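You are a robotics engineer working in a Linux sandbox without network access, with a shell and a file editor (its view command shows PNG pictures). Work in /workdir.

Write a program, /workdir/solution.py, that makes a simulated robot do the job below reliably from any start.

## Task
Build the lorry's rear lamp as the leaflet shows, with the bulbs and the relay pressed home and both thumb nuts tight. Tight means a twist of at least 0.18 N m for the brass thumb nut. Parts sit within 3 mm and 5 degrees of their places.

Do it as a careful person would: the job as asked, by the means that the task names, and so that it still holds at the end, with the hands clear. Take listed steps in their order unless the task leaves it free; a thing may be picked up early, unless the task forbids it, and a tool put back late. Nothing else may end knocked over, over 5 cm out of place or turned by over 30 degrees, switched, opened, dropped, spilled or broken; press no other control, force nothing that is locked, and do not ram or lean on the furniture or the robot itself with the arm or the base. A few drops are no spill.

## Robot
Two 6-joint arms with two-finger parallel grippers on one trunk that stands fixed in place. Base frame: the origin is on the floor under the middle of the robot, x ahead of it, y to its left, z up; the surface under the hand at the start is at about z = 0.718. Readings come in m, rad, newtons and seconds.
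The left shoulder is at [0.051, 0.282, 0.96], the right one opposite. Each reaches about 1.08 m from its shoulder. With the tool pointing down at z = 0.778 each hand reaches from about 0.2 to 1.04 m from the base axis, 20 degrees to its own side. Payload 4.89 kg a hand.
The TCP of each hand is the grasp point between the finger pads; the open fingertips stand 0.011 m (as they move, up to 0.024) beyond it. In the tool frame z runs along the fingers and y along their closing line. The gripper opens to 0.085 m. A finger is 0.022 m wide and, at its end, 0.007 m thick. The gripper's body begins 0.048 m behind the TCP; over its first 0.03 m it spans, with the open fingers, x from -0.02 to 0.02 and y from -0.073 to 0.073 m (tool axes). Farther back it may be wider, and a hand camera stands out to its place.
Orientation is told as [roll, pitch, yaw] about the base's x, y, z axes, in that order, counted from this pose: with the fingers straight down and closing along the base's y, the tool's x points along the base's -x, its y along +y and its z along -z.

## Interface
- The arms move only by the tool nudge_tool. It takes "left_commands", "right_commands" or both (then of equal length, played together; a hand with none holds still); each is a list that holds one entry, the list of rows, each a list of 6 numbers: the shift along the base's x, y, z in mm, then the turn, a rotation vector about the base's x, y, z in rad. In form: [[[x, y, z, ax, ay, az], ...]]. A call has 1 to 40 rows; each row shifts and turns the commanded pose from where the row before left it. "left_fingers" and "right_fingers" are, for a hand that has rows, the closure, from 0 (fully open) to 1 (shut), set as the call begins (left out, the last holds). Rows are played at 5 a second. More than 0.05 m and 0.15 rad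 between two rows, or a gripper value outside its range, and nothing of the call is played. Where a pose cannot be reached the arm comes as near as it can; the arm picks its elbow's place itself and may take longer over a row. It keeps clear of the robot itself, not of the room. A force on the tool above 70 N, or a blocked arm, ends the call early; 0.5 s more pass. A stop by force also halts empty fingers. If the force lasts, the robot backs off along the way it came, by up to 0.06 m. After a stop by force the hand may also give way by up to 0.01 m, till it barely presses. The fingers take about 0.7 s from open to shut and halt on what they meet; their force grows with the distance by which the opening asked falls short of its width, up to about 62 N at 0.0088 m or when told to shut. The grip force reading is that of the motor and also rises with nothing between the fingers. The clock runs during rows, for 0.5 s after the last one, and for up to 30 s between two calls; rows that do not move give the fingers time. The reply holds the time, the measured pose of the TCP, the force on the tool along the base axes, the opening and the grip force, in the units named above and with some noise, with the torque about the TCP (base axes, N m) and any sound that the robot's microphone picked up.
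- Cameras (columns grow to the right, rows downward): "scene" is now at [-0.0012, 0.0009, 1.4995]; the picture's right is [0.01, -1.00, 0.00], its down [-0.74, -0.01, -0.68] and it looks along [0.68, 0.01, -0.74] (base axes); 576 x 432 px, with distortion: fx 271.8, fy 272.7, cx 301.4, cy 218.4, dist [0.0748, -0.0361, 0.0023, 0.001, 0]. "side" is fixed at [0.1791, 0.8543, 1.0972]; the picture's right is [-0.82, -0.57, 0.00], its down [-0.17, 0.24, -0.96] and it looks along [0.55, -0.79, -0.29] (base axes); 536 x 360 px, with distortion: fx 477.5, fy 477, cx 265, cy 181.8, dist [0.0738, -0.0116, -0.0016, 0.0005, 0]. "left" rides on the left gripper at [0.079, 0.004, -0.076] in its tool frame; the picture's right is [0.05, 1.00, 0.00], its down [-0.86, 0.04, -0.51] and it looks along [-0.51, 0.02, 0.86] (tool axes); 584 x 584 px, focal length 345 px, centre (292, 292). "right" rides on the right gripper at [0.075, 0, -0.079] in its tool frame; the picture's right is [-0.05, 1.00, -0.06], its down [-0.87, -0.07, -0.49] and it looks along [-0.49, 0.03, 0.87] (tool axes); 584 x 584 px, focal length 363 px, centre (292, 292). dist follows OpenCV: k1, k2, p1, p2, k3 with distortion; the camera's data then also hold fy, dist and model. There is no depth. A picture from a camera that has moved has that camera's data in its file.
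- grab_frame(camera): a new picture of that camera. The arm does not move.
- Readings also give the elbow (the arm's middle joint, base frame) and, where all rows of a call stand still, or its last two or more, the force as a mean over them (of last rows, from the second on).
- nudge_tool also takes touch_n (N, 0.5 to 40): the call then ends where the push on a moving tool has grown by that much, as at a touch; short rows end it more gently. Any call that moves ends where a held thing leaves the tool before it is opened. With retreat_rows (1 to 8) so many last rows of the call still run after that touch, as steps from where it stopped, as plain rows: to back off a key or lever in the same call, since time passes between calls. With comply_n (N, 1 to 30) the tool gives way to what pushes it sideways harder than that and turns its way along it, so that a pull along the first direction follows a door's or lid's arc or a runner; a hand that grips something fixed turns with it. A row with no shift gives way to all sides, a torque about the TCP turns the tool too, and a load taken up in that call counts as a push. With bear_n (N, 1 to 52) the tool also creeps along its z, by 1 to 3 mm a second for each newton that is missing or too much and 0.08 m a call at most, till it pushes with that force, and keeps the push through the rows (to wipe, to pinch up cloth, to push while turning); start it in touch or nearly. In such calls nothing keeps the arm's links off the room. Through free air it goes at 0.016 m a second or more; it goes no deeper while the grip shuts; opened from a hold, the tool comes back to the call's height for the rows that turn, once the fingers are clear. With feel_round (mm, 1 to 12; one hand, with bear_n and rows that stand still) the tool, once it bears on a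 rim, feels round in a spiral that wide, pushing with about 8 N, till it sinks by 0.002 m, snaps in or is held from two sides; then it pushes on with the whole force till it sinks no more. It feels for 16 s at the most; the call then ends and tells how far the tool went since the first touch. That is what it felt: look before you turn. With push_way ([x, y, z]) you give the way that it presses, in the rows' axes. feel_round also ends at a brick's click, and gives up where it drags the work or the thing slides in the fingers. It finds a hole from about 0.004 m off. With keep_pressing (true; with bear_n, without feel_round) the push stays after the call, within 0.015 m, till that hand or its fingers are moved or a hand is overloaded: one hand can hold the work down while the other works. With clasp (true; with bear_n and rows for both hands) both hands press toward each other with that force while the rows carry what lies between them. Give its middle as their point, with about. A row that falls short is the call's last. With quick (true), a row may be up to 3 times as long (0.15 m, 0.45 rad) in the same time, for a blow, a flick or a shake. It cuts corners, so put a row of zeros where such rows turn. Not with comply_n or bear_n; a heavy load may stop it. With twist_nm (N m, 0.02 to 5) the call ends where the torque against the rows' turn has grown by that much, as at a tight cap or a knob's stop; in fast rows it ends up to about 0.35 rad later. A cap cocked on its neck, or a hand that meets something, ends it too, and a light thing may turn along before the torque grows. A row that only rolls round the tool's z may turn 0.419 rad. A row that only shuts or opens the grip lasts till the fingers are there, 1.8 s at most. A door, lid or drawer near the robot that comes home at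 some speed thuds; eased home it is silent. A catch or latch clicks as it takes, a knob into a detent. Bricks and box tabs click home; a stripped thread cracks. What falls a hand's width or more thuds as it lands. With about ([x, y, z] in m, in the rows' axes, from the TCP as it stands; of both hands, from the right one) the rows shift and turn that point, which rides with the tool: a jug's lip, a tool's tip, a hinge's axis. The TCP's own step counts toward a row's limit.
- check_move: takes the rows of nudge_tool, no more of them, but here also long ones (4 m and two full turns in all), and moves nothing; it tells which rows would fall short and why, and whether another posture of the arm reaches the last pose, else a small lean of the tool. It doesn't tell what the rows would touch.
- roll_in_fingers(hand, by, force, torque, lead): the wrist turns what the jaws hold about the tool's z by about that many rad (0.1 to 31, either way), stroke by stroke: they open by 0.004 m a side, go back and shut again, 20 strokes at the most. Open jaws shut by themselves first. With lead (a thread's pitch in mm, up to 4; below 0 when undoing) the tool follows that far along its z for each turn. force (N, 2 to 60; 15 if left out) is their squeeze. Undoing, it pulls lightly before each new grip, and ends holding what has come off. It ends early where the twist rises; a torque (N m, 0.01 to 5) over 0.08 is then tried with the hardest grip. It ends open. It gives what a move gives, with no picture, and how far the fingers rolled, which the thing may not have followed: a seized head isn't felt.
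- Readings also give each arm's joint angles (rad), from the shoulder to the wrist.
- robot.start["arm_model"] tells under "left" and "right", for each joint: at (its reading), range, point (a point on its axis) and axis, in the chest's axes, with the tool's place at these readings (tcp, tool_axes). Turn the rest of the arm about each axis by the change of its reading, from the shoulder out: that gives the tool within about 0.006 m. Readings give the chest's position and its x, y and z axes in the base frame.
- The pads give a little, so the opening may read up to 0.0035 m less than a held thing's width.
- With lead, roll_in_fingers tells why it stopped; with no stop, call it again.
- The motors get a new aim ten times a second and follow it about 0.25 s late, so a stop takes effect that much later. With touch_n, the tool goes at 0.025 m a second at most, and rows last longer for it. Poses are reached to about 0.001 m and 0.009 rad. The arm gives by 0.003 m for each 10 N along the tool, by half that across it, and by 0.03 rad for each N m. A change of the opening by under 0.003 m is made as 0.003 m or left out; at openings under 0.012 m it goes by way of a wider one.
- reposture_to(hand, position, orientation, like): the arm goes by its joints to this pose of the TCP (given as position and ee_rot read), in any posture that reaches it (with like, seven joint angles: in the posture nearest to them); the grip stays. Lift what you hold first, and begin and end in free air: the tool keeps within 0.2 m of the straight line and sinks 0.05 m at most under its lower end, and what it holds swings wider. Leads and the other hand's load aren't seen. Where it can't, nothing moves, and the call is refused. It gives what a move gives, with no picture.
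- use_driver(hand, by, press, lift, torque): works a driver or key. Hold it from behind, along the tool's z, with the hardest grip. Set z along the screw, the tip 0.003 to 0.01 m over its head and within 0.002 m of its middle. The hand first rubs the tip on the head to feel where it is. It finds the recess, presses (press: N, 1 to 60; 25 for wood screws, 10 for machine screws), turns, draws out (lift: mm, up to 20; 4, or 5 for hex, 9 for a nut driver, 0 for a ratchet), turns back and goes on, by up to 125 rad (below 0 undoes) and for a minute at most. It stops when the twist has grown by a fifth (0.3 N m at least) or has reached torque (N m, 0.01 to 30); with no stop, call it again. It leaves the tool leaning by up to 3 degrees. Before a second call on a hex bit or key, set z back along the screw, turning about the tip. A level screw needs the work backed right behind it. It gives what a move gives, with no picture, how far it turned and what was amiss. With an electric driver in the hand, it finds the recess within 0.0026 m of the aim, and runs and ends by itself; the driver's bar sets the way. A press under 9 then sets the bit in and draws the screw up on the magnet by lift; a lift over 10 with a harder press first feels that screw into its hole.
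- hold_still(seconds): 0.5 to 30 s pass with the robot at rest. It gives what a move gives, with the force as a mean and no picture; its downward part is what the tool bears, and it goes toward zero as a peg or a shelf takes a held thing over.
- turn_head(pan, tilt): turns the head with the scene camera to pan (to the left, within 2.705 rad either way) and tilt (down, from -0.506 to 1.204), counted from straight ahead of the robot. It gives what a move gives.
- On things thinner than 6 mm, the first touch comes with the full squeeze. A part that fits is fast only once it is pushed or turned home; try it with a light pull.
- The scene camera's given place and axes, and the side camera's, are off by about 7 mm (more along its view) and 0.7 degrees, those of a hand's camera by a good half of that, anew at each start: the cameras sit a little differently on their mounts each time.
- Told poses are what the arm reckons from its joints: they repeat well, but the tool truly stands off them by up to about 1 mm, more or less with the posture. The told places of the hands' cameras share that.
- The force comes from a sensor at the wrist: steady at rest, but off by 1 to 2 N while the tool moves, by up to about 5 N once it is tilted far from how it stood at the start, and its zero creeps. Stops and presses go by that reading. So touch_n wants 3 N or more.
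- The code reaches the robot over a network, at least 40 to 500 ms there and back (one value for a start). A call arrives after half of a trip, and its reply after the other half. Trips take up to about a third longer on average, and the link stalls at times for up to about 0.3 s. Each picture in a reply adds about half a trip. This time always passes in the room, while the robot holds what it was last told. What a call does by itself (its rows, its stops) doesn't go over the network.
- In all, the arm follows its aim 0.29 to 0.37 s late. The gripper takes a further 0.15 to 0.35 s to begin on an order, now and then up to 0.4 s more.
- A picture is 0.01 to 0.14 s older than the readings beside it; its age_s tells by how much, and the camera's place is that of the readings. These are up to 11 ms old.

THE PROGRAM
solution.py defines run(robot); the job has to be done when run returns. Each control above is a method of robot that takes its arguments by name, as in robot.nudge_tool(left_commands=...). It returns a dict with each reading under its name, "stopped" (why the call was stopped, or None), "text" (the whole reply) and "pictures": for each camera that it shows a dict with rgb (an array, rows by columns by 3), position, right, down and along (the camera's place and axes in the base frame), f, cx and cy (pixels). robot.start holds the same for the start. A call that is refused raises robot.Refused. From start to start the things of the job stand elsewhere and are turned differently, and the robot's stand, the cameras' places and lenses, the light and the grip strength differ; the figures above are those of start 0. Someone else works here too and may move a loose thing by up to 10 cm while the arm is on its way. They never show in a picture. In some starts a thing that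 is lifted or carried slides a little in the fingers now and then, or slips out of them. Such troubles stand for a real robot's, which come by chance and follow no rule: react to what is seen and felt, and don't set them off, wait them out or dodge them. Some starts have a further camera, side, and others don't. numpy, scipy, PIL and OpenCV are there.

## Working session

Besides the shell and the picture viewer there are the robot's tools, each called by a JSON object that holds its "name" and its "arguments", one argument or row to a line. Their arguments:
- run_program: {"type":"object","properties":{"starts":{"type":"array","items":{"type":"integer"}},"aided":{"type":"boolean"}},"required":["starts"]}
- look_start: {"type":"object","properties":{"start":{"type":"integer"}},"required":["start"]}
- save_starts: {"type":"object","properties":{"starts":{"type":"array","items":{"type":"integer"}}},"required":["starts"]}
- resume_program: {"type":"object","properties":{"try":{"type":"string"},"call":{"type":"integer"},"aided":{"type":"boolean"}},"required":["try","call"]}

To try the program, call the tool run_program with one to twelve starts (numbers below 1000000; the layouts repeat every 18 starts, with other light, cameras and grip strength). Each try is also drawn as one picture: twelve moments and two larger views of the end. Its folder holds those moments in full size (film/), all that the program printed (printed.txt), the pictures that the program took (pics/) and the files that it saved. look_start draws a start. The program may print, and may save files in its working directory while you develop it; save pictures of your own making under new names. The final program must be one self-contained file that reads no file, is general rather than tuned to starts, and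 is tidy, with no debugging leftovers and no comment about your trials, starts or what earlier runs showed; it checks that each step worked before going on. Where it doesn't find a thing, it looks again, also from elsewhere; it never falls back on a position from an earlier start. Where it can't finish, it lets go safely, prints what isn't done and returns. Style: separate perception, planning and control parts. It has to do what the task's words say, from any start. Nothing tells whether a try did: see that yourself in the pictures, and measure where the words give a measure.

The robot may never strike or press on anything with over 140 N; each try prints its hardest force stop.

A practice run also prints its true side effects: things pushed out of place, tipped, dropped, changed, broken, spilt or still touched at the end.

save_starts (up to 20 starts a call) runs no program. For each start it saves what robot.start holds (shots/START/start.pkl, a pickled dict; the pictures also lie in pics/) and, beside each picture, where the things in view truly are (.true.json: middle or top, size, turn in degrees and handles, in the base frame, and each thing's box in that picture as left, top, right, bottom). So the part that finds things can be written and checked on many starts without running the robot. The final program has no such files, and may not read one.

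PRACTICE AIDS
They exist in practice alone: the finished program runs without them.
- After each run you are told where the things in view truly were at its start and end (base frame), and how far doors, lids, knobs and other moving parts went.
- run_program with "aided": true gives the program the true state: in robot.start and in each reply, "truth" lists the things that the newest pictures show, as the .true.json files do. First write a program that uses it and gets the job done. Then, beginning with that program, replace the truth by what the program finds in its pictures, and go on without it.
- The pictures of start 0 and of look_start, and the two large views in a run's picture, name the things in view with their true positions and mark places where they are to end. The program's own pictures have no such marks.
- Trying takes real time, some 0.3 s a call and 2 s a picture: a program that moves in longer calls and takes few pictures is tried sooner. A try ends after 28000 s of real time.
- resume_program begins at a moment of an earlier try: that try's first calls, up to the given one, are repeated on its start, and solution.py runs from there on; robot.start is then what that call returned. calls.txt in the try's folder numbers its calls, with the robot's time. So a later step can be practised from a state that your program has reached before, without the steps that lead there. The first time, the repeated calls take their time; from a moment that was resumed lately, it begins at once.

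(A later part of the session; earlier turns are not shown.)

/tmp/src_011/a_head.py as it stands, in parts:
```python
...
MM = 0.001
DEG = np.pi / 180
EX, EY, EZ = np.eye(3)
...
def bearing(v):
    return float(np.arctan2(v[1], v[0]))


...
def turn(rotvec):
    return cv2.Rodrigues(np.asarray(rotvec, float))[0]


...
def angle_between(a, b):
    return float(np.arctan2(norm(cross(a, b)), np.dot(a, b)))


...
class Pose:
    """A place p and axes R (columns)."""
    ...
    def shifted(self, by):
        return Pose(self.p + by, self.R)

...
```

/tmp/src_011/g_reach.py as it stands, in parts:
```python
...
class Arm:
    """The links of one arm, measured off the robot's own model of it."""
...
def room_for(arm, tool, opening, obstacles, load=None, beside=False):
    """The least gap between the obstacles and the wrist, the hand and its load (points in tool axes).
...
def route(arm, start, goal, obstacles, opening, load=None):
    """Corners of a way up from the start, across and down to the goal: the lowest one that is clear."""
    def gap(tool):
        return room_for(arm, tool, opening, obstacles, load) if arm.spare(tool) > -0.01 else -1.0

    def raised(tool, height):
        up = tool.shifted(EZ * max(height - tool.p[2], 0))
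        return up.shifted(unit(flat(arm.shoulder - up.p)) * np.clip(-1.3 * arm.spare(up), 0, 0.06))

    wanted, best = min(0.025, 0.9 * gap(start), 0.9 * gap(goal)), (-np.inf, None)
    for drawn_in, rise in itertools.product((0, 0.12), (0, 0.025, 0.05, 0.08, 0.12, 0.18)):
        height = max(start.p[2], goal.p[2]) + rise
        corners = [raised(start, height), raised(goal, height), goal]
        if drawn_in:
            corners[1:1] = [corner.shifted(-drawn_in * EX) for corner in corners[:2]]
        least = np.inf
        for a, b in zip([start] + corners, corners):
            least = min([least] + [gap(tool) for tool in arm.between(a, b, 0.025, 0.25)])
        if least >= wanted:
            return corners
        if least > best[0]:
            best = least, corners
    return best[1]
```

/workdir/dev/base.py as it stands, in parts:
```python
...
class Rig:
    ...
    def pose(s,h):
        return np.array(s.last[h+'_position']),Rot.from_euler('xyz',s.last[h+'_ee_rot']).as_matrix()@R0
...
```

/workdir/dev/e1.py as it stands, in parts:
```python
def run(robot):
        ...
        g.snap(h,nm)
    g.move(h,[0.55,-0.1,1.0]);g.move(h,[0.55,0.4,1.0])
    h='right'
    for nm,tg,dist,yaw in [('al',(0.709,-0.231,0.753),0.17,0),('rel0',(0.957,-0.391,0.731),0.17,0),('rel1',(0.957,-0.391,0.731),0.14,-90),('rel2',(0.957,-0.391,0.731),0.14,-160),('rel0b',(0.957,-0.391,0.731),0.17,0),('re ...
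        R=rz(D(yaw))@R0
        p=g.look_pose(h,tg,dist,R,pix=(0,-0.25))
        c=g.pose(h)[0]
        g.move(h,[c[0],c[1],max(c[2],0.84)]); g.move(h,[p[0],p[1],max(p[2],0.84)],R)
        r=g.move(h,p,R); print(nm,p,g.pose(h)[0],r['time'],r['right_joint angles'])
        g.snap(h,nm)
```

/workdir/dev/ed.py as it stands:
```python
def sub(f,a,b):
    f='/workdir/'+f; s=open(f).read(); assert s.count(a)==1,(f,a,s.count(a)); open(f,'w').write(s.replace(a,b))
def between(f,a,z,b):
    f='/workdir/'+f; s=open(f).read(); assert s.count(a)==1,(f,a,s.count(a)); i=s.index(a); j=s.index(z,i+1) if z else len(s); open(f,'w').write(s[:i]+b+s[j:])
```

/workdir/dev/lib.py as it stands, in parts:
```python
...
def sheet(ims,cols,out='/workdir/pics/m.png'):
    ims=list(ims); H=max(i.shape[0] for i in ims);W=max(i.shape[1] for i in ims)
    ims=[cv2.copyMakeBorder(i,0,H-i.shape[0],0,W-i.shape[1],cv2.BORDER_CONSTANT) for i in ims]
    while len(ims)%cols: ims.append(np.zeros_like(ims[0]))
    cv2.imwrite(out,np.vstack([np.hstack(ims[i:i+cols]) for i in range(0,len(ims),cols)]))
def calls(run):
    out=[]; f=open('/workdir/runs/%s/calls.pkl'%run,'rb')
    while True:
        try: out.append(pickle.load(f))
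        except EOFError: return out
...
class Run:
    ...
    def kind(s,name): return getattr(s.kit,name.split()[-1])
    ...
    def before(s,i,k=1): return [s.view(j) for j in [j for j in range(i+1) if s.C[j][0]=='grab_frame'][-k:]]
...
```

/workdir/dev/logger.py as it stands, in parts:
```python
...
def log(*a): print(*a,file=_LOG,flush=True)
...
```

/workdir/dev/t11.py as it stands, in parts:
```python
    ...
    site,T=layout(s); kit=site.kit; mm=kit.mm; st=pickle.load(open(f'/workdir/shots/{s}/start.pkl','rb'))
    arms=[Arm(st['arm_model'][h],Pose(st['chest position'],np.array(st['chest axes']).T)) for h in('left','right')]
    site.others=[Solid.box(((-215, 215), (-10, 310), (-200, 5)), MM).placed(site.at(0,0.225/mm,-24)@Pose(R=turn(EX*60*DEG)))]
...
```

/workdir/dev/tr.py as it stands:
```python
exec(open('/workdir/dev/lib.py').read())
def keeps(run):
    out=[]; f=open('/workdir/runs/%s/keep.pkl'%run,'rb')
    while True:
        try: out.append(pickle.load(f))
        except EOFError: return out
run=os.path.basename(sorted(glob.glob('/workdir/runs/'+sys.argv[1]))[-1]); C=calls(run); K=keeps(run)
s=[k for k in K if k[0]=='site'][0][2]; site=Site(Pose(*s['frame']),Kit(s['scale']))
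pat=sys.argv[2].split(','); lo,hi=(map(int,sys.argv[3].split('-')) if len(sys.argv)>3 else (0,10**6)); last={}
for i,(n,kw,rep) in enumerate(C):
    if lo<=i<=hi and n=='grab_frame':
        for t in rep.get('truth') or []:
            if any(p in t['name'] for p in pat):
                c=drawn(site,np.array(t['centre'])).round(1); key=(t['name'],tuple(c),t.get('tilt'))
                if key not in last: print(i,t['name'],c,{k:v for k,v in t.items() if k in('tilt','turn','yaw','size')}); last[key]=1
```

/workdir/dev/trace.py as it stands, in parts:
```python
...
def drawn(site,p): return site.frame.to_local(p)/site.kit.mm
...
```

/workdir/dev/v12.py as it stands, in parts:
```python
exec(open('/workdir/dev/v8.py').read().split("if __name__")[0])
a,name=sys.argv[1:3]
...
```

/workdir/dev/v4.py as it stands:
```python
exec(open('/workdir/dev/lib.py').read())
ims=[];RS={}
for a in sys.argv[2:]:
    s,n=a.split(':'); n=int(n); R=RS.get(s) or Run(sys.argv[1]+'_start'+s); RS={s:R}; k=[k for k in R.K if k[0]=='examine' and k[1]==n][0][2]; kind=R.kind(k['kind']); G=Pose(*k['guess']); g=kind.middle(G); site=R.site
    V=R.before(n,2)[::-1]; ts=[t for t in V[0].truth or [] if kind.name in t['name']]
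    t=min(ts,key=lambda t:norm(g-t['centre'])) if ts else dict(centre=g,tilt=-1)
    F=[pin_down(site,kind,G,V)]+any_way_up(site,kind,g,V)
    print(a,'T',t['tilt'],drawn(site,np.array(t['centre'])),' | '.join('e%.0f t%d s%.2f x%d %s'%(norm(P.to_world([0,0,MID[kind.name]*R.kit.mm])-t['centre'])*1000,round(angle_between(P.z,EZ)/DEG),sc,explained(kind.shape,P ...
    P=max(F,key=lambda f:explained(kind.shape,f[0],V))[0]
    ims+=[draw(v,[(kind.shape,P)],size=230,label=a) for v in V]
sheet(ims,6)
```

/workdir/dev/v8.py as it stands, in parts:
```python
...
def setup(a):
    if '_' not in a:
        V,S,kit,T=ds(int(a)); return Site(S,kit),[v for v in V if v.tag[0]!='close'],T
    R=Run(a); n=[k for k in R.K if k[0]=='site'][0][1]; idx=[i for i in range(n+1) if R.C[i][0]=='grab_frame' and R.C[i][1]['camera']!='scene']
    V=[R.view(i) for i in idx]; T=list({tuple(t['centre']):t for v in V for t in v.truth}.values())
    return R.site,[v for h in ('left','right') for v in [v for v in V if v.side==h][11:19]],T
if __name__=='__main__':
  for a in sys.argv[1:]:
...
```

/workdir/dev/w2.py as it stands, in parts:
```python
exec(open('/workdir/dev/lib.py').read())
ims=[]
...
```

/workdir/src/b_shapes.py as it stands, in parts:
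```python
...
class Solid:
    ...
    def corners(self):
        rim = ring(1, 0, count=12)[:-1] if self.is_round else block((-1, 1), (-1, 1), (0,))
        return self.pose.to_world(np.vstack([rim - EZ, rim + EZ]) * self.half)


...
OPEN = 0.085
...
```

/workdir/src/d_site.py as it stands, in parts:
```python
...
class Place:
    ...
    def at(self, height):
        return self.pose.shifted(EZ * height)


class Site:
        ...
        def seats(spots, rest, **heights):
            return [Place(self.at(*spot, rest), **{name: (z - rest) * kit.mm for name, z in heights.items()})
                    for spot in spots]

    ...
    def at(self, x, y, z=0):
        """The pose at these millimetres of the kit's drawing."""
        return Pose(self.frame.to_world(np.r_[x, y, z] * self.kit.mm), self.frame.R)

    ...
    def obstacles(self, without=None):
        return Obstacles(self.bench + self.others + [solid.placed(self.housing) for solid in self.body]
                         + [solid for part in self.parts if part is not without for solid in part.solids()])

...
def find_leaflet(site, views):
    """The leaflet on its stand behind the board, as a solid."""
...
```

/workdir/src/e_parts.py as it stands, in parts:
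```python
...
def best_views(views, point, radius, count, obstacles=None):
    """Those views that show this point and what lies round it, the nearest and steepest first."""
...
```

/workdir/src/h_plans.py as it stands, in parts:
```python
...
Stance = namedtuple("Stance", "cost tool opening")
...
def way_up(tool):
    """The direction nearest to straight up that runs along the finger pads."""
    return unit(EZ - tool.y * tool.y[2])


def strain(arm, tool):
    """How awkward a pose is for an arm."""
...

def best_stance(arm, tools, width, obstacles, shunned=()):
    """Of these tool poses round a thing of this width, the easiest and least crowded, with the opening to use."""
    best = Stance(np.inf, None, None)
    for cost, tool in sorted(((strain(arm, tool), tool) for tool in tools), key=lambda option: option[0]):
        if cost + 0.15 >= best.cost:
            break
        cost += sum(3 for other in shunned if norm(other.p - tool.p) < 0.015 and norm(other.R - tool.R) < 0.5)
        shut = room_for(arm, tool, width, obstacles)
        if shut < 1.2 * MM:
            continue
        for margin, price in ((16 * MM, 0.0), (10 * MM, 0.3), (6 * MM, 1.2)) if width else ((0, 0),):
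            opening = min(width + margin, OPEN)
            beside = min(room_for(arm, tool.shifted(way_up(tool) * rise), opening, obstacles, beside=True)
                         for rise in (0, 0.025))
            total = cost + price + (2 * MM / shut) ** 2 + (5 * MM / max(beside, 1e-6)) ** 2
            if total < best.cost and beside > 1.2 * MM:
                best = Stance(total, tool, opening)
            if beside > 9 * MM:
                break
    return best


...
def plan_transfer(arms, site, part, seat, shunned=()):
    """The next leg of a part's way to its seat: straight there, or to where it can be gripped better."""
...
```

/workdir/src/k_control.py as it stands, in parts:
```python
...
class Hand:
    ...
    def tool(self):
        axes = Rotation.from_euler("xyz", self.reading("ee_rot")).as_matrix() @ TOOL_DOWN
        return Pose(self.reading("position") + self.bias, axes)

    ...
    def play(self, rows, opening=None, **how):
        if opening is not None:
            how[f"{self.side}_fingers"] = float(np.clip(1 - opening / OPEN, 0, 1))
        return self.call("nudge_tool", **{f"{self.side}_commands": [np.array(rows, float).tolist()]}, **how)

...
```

```bash
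cd /workdir; cat > dev/cl.sh <<'E'
cd /workdir; awk -v a=$2 -v b=$3 '{ if ($1 ~ /^#/) n=substr($1,2)+0; if (n>=a && n<=b) print }' runs/$1/log.txt | grep -v grab_ | sed -e "s/the force on the tool changed by as much as was asked/TOUCH/; s/; the commanded pose is now the measured one//; s/stopped in row/@/; s/(left hand)//; s/(right hand)//; s/, 'push_way': .0, 0, -1.//; s/'the \(right\|left\) tool went since the first touch': //; s/nudge //; s/'//g; s/\(right\|left\)_fingers/f/; s/{stops so far[^}]*}//" | cut -c1-${4:-260}
E
sh dev/cl.sh 013_start63 326 347; sh dev/cl.sh 013_start61 272 280;  grep "limit" runs/013_start65/log.txt | cut -c1-200; python3 dev/tr.py 013_start63 housing,board 320-350
```

```text
#326 2rows r t660 p[ 773.9 -279.3 767.2] r[ 0.4 0.1 -2. ] F[1. 0.6 0.7] T[-0.1 0.14 0.02] op70.4 g0
#327 2rows r t662 p[ 773.8 -279.4 766.1] r[-0.1 0. -2. ] F[0.7 0.6 1.1] T[-0.09 0.11 0.01] op70.4 g0
#328 2rows r t663 p[ 774.1 -280.4 766.2] r[-0.1 0. -2. ] F[0.4 0.9 1. ] T[-0.12 0.08 0.01] op70.4 g0
#329 {f: 0.421} 2rows r t666 p[ 774.1 -280.2 767.7] r[-0.1 0. -2. ] F[-0.8 1. 5.1] T[-0.17 -0.01 -0.01] op55.2 g27
#330 1rows r t667 p[ 774.1 -280.2 767.7] r[-0.1 0. -2. ] F[0. 0.9 4. ] T[-0.14 0.03 0.01] op55.2 g28
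#331 17rows r t672 p[717.8 86.6 824.5] r[-0.5 0.5 59.9] F[ 3. -7.6 1.5] T[-0.42 0.01 0.01] op54.3 g26
INHAND #332 at[ 3.2 26. 70.6] t1 err[0.7 2.3 0.9] T15
#333 {touch_n: 5} 2rows r t674 p[718.3 86.8 821.1] r[-0.6 0.7 60. ] F[ 2.3 -5.8 1.9] T[-0.45 0.05 0.03] op54.3 g25 @ 2 : TOUCH
#334 {touch_n: 5} 16rows r t675 p[718.2 87. 820.8] r[-0.8 0.7 60.2] F[ 2.4 -3.3 1.4] T[-0.36 0.07 0.01] op54.3 g26 @ 3 : TOUCH
#335 {bear_n: 8, feel_round: 4} 2rows r t693 p[717.5 88.8 818.1] r[-1.6 1.4 60.7] F[ 1.6 -8.7 8.7] T[-0.57 0.03 0.02] op54.3 g26 {[-0.0006, 0.0016, -0.0028]}
#336 {touch_n: 5} 15rows r t695 p[717.9 89. 817.5] r[-1.7 1.3 60.8] F[ 2. -4.2 2.4] T[-0.24 0.03 0.01] op54.3 g25 @ 3 : TOUCH
#337 {bear_n: 8, feel_round: 6} 2rows r t712 p[719. 81.6 819.7] r[-1.1 0.2 65.2] F[ 3.8 8.6 10.4] T[-0.24 -0.08 0.16] op54.3 g26 {[0.0009, -0.0075, 0.0022]}
#338 {touch_n: 5} 16rows r t714 p[718.6 81.7 818.1] r[-1.2 0.5 65.1] F[0.7 0.7 0.2] T[-0.11 0.11 -0.01] op54.3 g26 @ 3 : TOUCH
LOWER #338 [ 2.3 -7.2 35.6]
#339 {touch_n: 7} 2rows r t715 p[717. 88.3 824.9] r[ 0. -0.1 59.9] F[0.5 0.4 0. ] T[-0.06 0.05 0. ] op54.3 g25
DRAW #339 True
!! set_down Mishap it would not go in #339
LETGO #339
#340 14rows r t719 p[486.7 61. 794.2] r[-0.2 -0.1 30. ] F[0.3 0.5 0.2] T[-0.09 0.04 0.02] op54.3 g26
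#341 {touch_n: 5} 17rows r t722 p[486.4 61. 767.6] r[-0.2 -0.1 30. ] F[0.6 0.7 1.2] T[-0.1 0.04 0.02] op54.3 g26 @ 12 : TOUCH
#342 {f: 0.209} 2rows r t724 p[486.4 61. 767.6] r[-0.2 -0.1 30. ] F[0.4 0.5 0.6] T[-0.07 0.07 0.02] op67.5 g0
#343 1rows r t726 p[486.4 61. 767.6] r[-0.2 -0.1 30. ] F[0.6 0.4 0.8] T[-0.08 0.08 0.03] op67.5 g0
#344 6rows r t728 p[486.3 60.9 823.3] r[-0.2 -0.2 30. ] F[0.6 0.4 0. ] T[-0.06 0.09 -0.03] op67.5 g0
#345 {quick: True, f: 0.0} 10rows r t731 p[691.3 62. 927.8] r[0.3 0.1 0.1] F[0.6 0.9 0.2] T[-0.13 0.07 0. ] op85.1 g0
HOUSING #346 None [-29.7  -3.4]
#347 {quick: True, f: 0.0} 4rows r t734 p[687.3 61. 942.6] r[0.3 0.1 0.1] F[ 0.8 1. -0.2] T[-0.15 0.11 0. ] op85.1 g0
#272 {quick: True, f: 0.519} 9rows l t462 p[483.8 330.4 782.7] r[ 0.1 -44.9 0.6] F[-2. 0.3 0.9] T[-0.06 0.03 -0.04] op41.3 g0
#273 2rows l t463 p[484.6 330.7 781.4] r[ 0.1 -44.8 0.1] F[-2.1 0.7 0.7] T[-0.09 0.02 -0.07] op41.3 g0
#274 2rows l t464 p[484.8 330.8 782.5] r[ 0.1 -44.8 0.1] F[-2.4 1.1 0.4] T[-0.14 -0.05 -0.12] op41.3 g0
SEEN #275 bulb at[-330.4 -199.9 -13.3] t80 err[0.5 0. 1. ] T80 s0.30 [-0.1  0.1 -0.2]
#276 {touch_n: 5} 8rows l t466 p[484.5 330.8 771.6] r[ 0.1 -44.8 0.1] F[-2. 0.2 0.5] T[-0.05 0.01 -0.02] op41.3 g0
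#277 2rows l t467 p[484.5 330.9 771.6] r[ 0.1 -44.8 0.1] F[-2. 0.5 0.5] T[-0.08 0. -0.04] op41.3 g0
#278 2rows l t468 p[484.5 330.9 771.6] r[ 0.1 -44.8 0.1] F[-1.9 0.5 0.6] T[-0.07 0.03 -0.03] op41.3 g0
#279 2rows l t469 p[484.5 330.9 771.6] r[ 0.1 -44.8 0.1] F[-2. 0.2 0.4] T[-0.05 0. -0.01] op41.3 g0
!! take Mishap the fingers did not get round it #279
LETGO #279
#280 3rows l t470 p[484.4 330.7 801.9] r[ 0.1 -44.8 0.1] F[-2.3 1. 0.3] T[-0.13 -0.04 -0.11] op41.3 g0
#559 nudge 1rows r t1372 p[745.8 -88.3 800. ] r[-0.2 0.1 14.8] F[-1.2 -0.2 4.2] T[-0.05 0.05 -0.04] op0.0 g37 {'heard': 'snap', 'stops so far': '1, the hardest at 70 N'} stopped in row 1 (right hand):
324 rear lamp housing [1.5 0.9 4.8] {'size': [0.327, 0.131, 0.042], 'yaw': -83.0, 'tilt': 0}
324 lamp kit board [  1.   55.1 -12.4] {'size': [0.772, 0.297, 0.025], 'yaw': -83.0, 'tilt': 0}
332 rear lamp housing [-29.6  -2.4   4.8] {'size': [0.327, 0.131, 0.042], 'yaw': -80.0, 'tilt': 0}
346 rear lamp housing [-29.7  -3.4   4.8] {'size': [0.327, 0.131, 0.042], 'yaw': -80.0, 'tilt': 0}
```

```bash
cd /workdir; python3 - <<'E'
exec(open('/workdir/dev/lib.py').read())
C=calls('013_start61')
for i in (272,276,277): print(C[i][2]['text'][:900].replace('\n',' | ')); print(C[i][2]['left_joint angles'])
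print(C[0][2]['arm_model']['left']['range'])
J=[]
for run in glob.glob('/workdir/runs/01[23]_*'):
    for n,kw,rep in calls(os.path.basename(run)):
        for h in ('left','right'):
            if h+'_commands' in kw: J.append(rep[h+'_joint angles'])
J=np.array(J); print(J.min(0),J.max(0)); print(np.percentile(J,[.3,99.7],axis=0))
E
sh dev/cl.sh 012_start12 352 363
```

```text
time: 461.9 | left_position: [0.4838, 0.3304, 0.7827] | left_ee_rot: [0.002, -0.784, 0.011] | left_wrist_force: [-2.0, 0.3, 0.9] | left_wrist_torque: [-0.06, 0.03, -0.04] | left_opening: 0.0413 | left_gripper_force: 0.1 | left_joint angles: [-0.173, 0.836, 0.0, 2.707, 4.32, 1.459, -0.115] | left_elbow: [0.3719, 0.4669, 1.2451] | right_position: [0.4507, -0.4989, 1.0002] | right_ee_rot: [0.003, -0.002, 0.002] | right_wrist_force: [-0.3, 1.0, 1.0] | right_wrist_torque: [-0.1, -0.02, -0.01] | right_opening: 0.0852 | right_gripper_force: 0.0 | right_joint angles: [-0.545, -0.222, 0.0, 2.138, 1.915, 1.567, -0.546] | right_elbow: [-0.0167, -0.366, 1.3751] | left joints allow a turn about the tool's z of: [2.793, -3.142] | chest position: [0.0001, -0.0001, 0.9599] | chest axes: [[1.0, 0.0, 0.0001], [0.0, 1.0, 0.0], [-0.0001, 0.0, 1.0]] | head pan, tilt: [-0.003, 0.829]
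[-0.173, 0.836, 0.0, 2.707, 4.32, 1.459, -0.115]
time: 466.1 | left_position: [0.4845, 0.3308, 0.7716] | left_ee_rot: [0.002, -0.782, 0.002] | left_wrist_force: [-2.0, 0.2, 0.5] | left_wrist_torque: [-0.05, 0.01, -0.02] | left_opening: 0.0413 | left_gripper_force: 0.1 | left_joint angles: [-0.18, 0.89, 0.0, 2.695, 4.36, 1.449, -0.126] | left_elbow: [0.386, 0.472, 1.227] | left hand out of reach, approached as far as the arm can: row 4 (row 4: the arm would meet the robot's body; short by 0.005 m and 0.0 rad) | right_position: [0.4507, -0.4988, 1.0002] | right_ee_rot: [0.003, -0.002, 0.002] | right_wrist_force: [-0.3, 0.9, 0.7] | right_wrist_torque: [-0.1, -0.02, -0.01] | right_opening: 0.0852 | right_gripper_force: 0.0 | right_joint angles: [-0.545, -0.222, 0.0, 2.138, 1.915, 1.567, -0.546] | right_elbow: [-0.0169, -0.3661, 1.3751] | left joints allow a turn about the tool's z of: [2.793, -3.142] | chest position: [0.0001, -0.0001, 0.9599] | chest axes: [[1.0, 0.0, 0.0], [0.
[-0.18, 0.89, 0.0, 2.695, 4.36, 1.449, -0.126]
time: 467.1 | left_position: [0.4845, 0.3309, 0.7716] | left_ee_rot: [0.002, -0.782, 0.002] | left_wrist_force: [-2.0, 0.5, 0.5] | left_wrist_torque: [-0.08, 0.0, -0.04] | left_opening: 0.0413 | left_gripper_force: 0.1 | left_joint angles: [-0.18, 0.89, 0.0, 2.695, 4.36, 1.449, -0.126] | left_elbow: [0.3859, 0.472, 1.2281] | left hand out of reach, approached as far as the arm can: row 1 (row 1: the arm would meet the robot's body; short by 0.026 m and 0.0 rad) | right_position: [0.4507, -0.4988, 1.0002] | right_ee_rot: [0.003, -0.002, 0.002] | right_wrist_force: [-0.6, 0.9, 0.8] | right_wrist_torque: [-0.09, -0.05, -0.01] | right_opening: 0.0852 | right_gripper_force: 0.1 | right_joint angles: [-0.545, -0.222, 0.0, 2.138, 1.915, 1.567, -0.546] | right_elbow: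 [-0.0158, -0.3661, 1.375] | left joints allow a turn about the tool's z of: [2.793, -3.142] | chest position: [0.0001, -0.0001, 0.9599] | chest axes: [[1.0, 0.0, 0.0], [0
[-0.18, 0.89, 0.0, 2.695, 4.36, 1.449, -0.126]
[[-2.96706, 2.96706], [-1.65806, 1.95477], [0.0, 0.0], [0.03491, 2.86234], [-1.15192, 4.76475], [-2.96706, 2.96706], [-3.05433, 3.05433]]
[-0.63 -0.23  0.    0.26  1.11  0.61 -2.72] [0.9  1.49 0.   2.73 4.36 2.46 2.73]
[[-0.57 -0.23  0.    0.37  1.21  0.64 -2.66]
 [ 0.68  1.36  0.    2.64  3.83  2.33  2.69]]
#352 {touch_n: 5} 11rows r t734 p[ 839.8 -449.4 753. ] r[ -0.2 0.3 -13. ] F[-0.1 0.3 -0.1] T[-0.06 -0.04 -0.02] op67.9 g0
#353 2rows r t736 p[ 839.7 -449.2 752. ] r[ -0.2 0.3 -13. ] F[-0.1 0.2 0.3] T[-0.04 -0.03 -0.01] op67.9 g0
#354 {f: 0.445} 2rows r t739 p[ 839.6 -449.3 752.2] r[ 0. -0.2 -13. ] F[0. 0.4 0.1] T[-0.08 0. -0.01] op52.4 g28
#355 1rows r t740 p[ 839.6 -449.3 752.2] r[ 0. -0.2 -13. ] F[0. 0.4 0.3] T[-0.08 -0.03 -0.01] op52.4 g28
#356 22rows r t746 p[731.7 -34.9 815.1] r[ 0.2 -0.4 44.8] F[0. 0.5 0.1] T[-0.08 -0.02 0. ] op52.4 g31
INHAND #357 at[ 0.1 25. 70.3] t0 err[-0.2 0.2 21.5] T0
#358 {touch_n: 5} 2rows r t748 p[731.8 -35. 807.2] r[ 0.2 -0.4 44.8] F[-0.1 -0.5 -0.2] T[ 0.07 -0.04 -0.01] op52.4 g31
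#359 {touch_n: 5} 14rows r t750 p[731.9 -35. 797. ] r[ 0.2 -0.4 44.8] F[0.5 0.2 0.7] T[-0.01 -0.01 -0.01] op52.4 g31 @ 7 : TOUCH
#360 {bear_n: 8, feel_round: 4} 2rows r t758 p[730.3 -36.3 797.5] r[ 0.3 -0.8 46.3] F[ 0.5 -0.2 1.3] T[-0.1 0.11 -0.04] op52.4 g31 {[-0.0017, -0.0012, 0.0006]} @ 2 : it sank and bears again, or is held from two sides
#361 {touch_n: 5} 11rows r t760 p[730.6 -35.6 796.8] r[ 0.2 -1. 46.4] F[ 1.3 1.9 -1.1] T[ 0. -0.05 -0.02] op52.4 g31 @ 3 : TOUCH
#362 {bear_n: 8, feel_round: 6} 2rows r t777 p[730.5 -38.1 797.8] r[ 0.3 -2. 50.5] F[ 4.9 11. 9.1] T[ 0.32 -0.15 0.11] op52.4 g31 {[-0.0002, -0.0028, 0.0008]}
#363 {touch_n: 5} 11rows r t779 p[730.1 -38.3 797.9] r[ 0.4 -1.9 50.5] F[0.2 1.7 0.8] T[0.02 0.02 0.01] op52.4 g31 @ 3 : TOUCH
LOWER #363 [-1.3 -3.3 22.9]
```

```bash
cd /workdir; cat > dev/w3.py <<'E'
exec(open('/workdir/dev/v8.py').read().split("if __name__")[0])
run,n=sys.argv[1],int(sys.argv[2]); site,vs,T=setup(run); R=Run(run); kit=site.kit
site.others=[find_leaflet(site,best_views(vs,site.at(0,230).p,0.2,8))]
print(drawn(site,site.others[0].corners()).round())
st=R.C[0][2]; arms=[Arm(st['arm_model'][h],Pose(st['chest position'],np.array(st['chest axes']).T)) for h in ('left','right')]
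print(vars(arms[0]))
k=[k for w,m,k in R.K if w=='examine' and m==n][0]; kind=getattr(kit,k['kind'].split()[-1]); part=[p for p in site.parts if p.kind is kind][0]; part.pose=Pose(*k['pose'])
ob=site.obstacles(part); pose=part.pose; pose=Pose(pose.p, turn(EZ * bearing(pose.z)) @ turn(EY * angle_between(pose.z, EZ))); out=[]
for arm in arms:
  for gi,g in enumerate(kind.grips):
    for si,s in enumerate(kind.spins):
        t=pose@s@g.pose; c=strain(arm,t)
        if c<np.inf: out.append((round(room_for(arm,t,g.width,ob)*1000,1),round(room_for(arm,t,g.width+.006,ob,beside=True)*1000,1),arms.index(arm),gi,round(g.width*1000),round(g.cost,1),si*15,round(angle_between(t.z,-EZ)/DEG)))
for o in sorted(out,reverse=True)[:12]: print(o)
print(plan_transfer(arms,site,part,site.seats[kind][2]))
sheet([v.rgb[:,:,::-1] for v in R.before(n,2)],2)
E
python3 dev/w3.py 013_start54 263
```

```text
[[-207.  438. -115.]
 [-205.  607.  178.]
 [ 248.  432. -115.]
 [ 250.  601.  178.]
 [-210.  250.   -7.]
 [-207.  419.  287.]
 [ 245.  244.   -7.]
 [ 247.  413.  287.]]
{'shoulder': array([0.06, 0.42, 0.96]), 'length': 0.8170314704353498, 'offset': np.float64(-0.13397792205801184), 'wrist': 0.09996494155787915, 'hand': 0.24201974862638342, 'roll_limit': 3.05433, 'outward': array([0., 1., 0.]), 'berth': <__main__.Pose object at 0x7f811630aff0>}
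(0.5, -0.1, 0, 88, 45, 1.5, 345, 15)
(0.4, 61.1, 0, 71, 24, 2.8, 180, 0)
(0.4, 61.1, 0, 11, 24, 2.8, 0, 0)
(0.4, 0.3, 0, 92, 46, 1.5, 0, 0)
(0.2, -0.5, 0, 88, 45, 1.5, 0, 0)
(-0.6, -1.3, 0, 86, 45, 1.5, 345, 15)
(-1.1, -0.7, 0, 70, 24, 0.7, 180, 0)
(-1.1, -0.7, 0, 10, 24, 0.7, 0, 0)
(-1.1, -1.0, 0, 69, 24, 0.6, 165, 15)
(-1.1, -1.0, 0, 9, 24, 0.6, 345, 15)
(-1.4, -0.5, 0, 92, 46, 1.5, 345, 15)
(-1.5, -4.1, 0, 59, 24, 2.8, 165, 37)
None
```

View /workdir/pics/m.png

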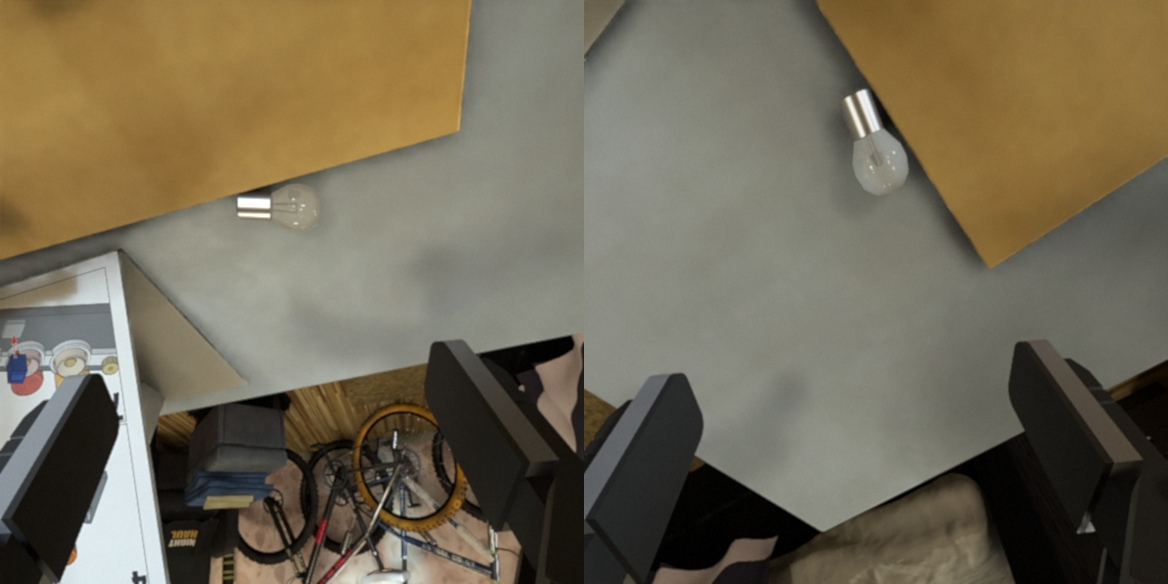

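```bash
cd /workdir; python3 - <<'E'
exec(open('/workdir/dev/ed.py').read())
f='src/h_plans.py'
sub(f,'''def best_stance(''','''def crowding(gap, ample):
    """The cost of a narrow gap. The fingers may brush a thing only where nothing else will do."""
    return (ample / max(gap, 1.2 * MM)) ** 2 + 8 * max(1.2 - gap / MM, 0) if gap > -1.5 * MM else np.inf


def best_stance(''')
between(f,'        shut = room_for(arm, tool, width, obstacles)','            if beside > 9 * MM:','''        cost += crowding(room_for(arm, tool, width, obstacles), 2 * MM)
        if cost >= best.cost:
            continue
        for margin, price in ((16 * MM, 0.0), (10 * MM, 0.3), (6 * MM, 1.2)) if width else ((0, 0),):
            opening = min(width + margin, OPEN)
            beside = min(room_for(arm, tool.shifted(way_up(tool) * rise), opening, obstacles, beside=True)
                         for rise in (0, 0.025))
            total = cost + price + crowding(beside, 5 * MM)
            if total < best.cost:
                best = Stance(total, tool, opening)
''')
f='src/g_reach.py'
between(f,'    wanted, best = min(0.025',None,'''    at_ends, across, best = min(0.02, gap(start), gap(goal)) - 0.003, 0.012 if load is None else 0.03, (-np.inf, None)
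    for drawn_in, rise in itertools.product((0, 0.12), (0, 0.025, 0.05, 0.08, 0.12, 0.18)):
        height = max(start.p[2], goal.p[2]) + rise
        corners = [raised(start, height), raised(goal, height), goal]
        if drawn_in:
            corners[1:1] = [corner.shifted(-drawn_in * EX) for corner in corners[:2]]
        up, *over, down = (min(map(gap, arm.between(a, b, 0.02, 0.2))) for a, b in zip([start] + corners, corners))
        margin = min(up - at_ends, min(over) - across, down - at_ends)
        if margin >= 0:
            return corners
        if margin > best[0]:
            best = margin, corners
    return best[1]
''')
E
python3 dev/w3.py 013_start54 263 | tail -1 | cut -c1-600; python3 dev/v4.py 013 58:431 58:435; cat dev/e7.py | head -30
```

```text
Transfer(cost=np.float64(12.304862030331105), arm=<__main__.Arm object at 0x7f72d7ceba10>, grip=Grip(pose=<__main__.Pose object at 0x7f72d47c75f0>, width=np.float64(0.02381530935430955), cost=2.75), pick=Stance(cost=np.float64(9.502772204993414), tool=<__main__.Pose object at 0x7f72d6e87530>, opening=np.float64(0.03981530935430955)), put=Stance(cost=np.float64(0.05208982533769072), tool=<__main__.Pose object at 0x7f72d6ea7e90>, opening=np.float64(0.03981530935430955)), place=<__main__.Place object at 0x7f72f1489f50>)
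58:431 T 0 [424.84 303.47 -16.51] e1 t0 s0.64 x130  | e1 t0 s0.64 x130  | e1 t0 s0.64 x130  | e1 t0 s0.64 x131  | e1 t0 s0.64 x131 
58:435 T 0 [424.84 303.47 -16.51] e1 t0 s0.66 x134  | e1 t0 s0.66 x134  | e1 t0 s0.67 x134  | e1 t0 s0.67 x134  | e1 t0 s0.67 x134 
def run(robot):
    robot=Logged(robot); rd=dict(robot.start)
    L,R=hands=[Hand(robot,h,rd) for h in ('left','right')]
    S,sc=spot_housing(View(rd['pictures']['scene']),0.74); mm=0.97*MM
    def obst(S): return Obstacles([Solid(S,((-900,900),(-900,900),(-100,25)),mm),Solid(Pose(S.to_world([0,0.2,-0.023]),S.R@turn(-EX*30*DEG)),((-.25,.25),(0,.05),(0,.32)))])
    ob=obst(S)
    def go(h,T,rest=2):
        h.move(route(h.arm,h.aim,T,ob,OPEN),stride=0.05,rest=rest,quick=True)
        log('miss',(h.tool.p-T.p)*1000,rotvec_of(h.tool.R@T.R.T)/DEG)
    def park(h): go(h,Pose([0.45,0.5*h.arm.outward[1],1.0],TOOL_DOWN),0)
    def look(h,tag,target,dist,yaw,tilt=(0,0,0),row=-0.25,rest=2):
        T=plan_view(h.arm,h.camera,ob,target,dist,yaw*DEG,np.array(tilt)*DEG,row)
        if T is None: log('NOVIEW',tag); return
        go(h,T,rest); v=h.look(); log('VIEW',robot.n,tag); return v
    truth={}
    park(R)
    for h in hands:
        sg=h.arm.outward[1]
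        vs=[look(h,'cal',S.p+[0,0.02*sg,0],d,y*sg,t,r) for y,t,d,r in [(0,(0,0,0),.3,0),(0,(0,-22,0),.25,-.25),(0,(-25*sg,0,0),.25,-.25),(0,(0,0,0),.21,-.45),(-80,(0,0,0),.27,-.25),(-150,(0,0,0),.25,-.25),(-40,(0,15,0),.25,-.25),(70,(0,0,0),.25,-.25)]]
        h.mount_error,S,scale,q=calibrate([v for v in vs if v],S); ob=obst(S)
        log('CAL',h.side,list(map(float,np.r_[h.mount_error.p,rotvec_of(h.mount_error.R),S.p,bearing(S.x),scale].round(6))),q)
        for xx,yy in [(0.03,-0.17),(0.33,-0.12),(0.33,0.08),(0.33,0.28)]:
            look(h,'survey',S.to_world([-sg*xx,yy,-0.015]),0.35,0,(0,15,0),-0.2,rest=1)
            for t in robot.truth:
                if any(k in t['name'] for k in ('reflector','bulb','lens','nut','relay','bezel')): truth[t['name'],tuple(np.round(t['centre'],2))]=t
        mine=[t for t in truth.values() if S.to_local(t['centre'])[0]*sg<0]
        for i,t in enumerate(sorted(mine,key=lambda t:-t['centre'][0])):
            c=np.array(t['centre']); d=0.26 if 'bezel' in t['name'] else 0.18
            for yaw,tilt in [(-30,(0,0,0)),(45,(0,-15,0))][::1 if i%2 else -1]:
                look(h,'close %s %s'%(t['name'].replace(' ','_'),','.join(map(str,t['centre']))),c,d if yaw<0 else d+0.03,yaw*sg,tilt,-0.3,rest=1)
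```

View /workdir/pics/m.png

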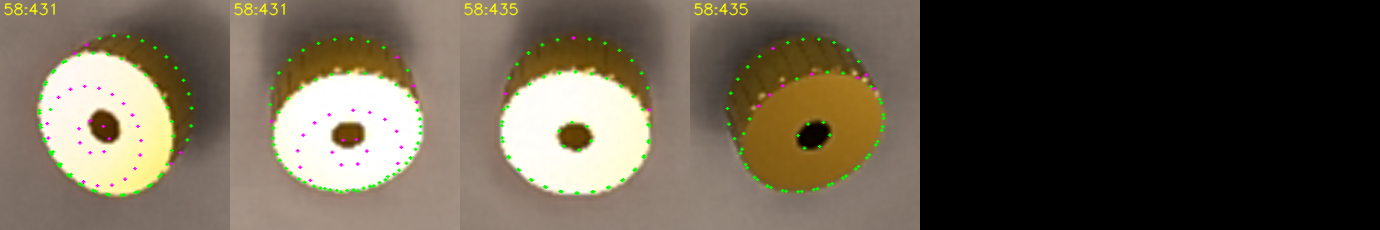

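```bash
cd /workdir && ls && wc -l src/*.py && cat dev/mk.sh
```

```text
__pycache__
dev
dump.py
pics
runs
shots
solution.py
src
start0
   99 src/a_head.py
  287 src/b_shapes.py
  204 src/c_edges.py
  196 src/d_site.py
  290 src/e_parts.py
  109 src/g_reach.py
  150 src/h_plans.py
  130 src/k_control.py
  153 src/m_scout.py
  178 src/n_fitter.py
   50 src/z_job.py
 1846 total
cd /workdir; if [ "$1" = final ]; then cat src/*.py > solution.py; else cat src/*.py dev/logger.py dev/trace.py $1 > solution.py; fi; python3 -m py_compile solution.py
```

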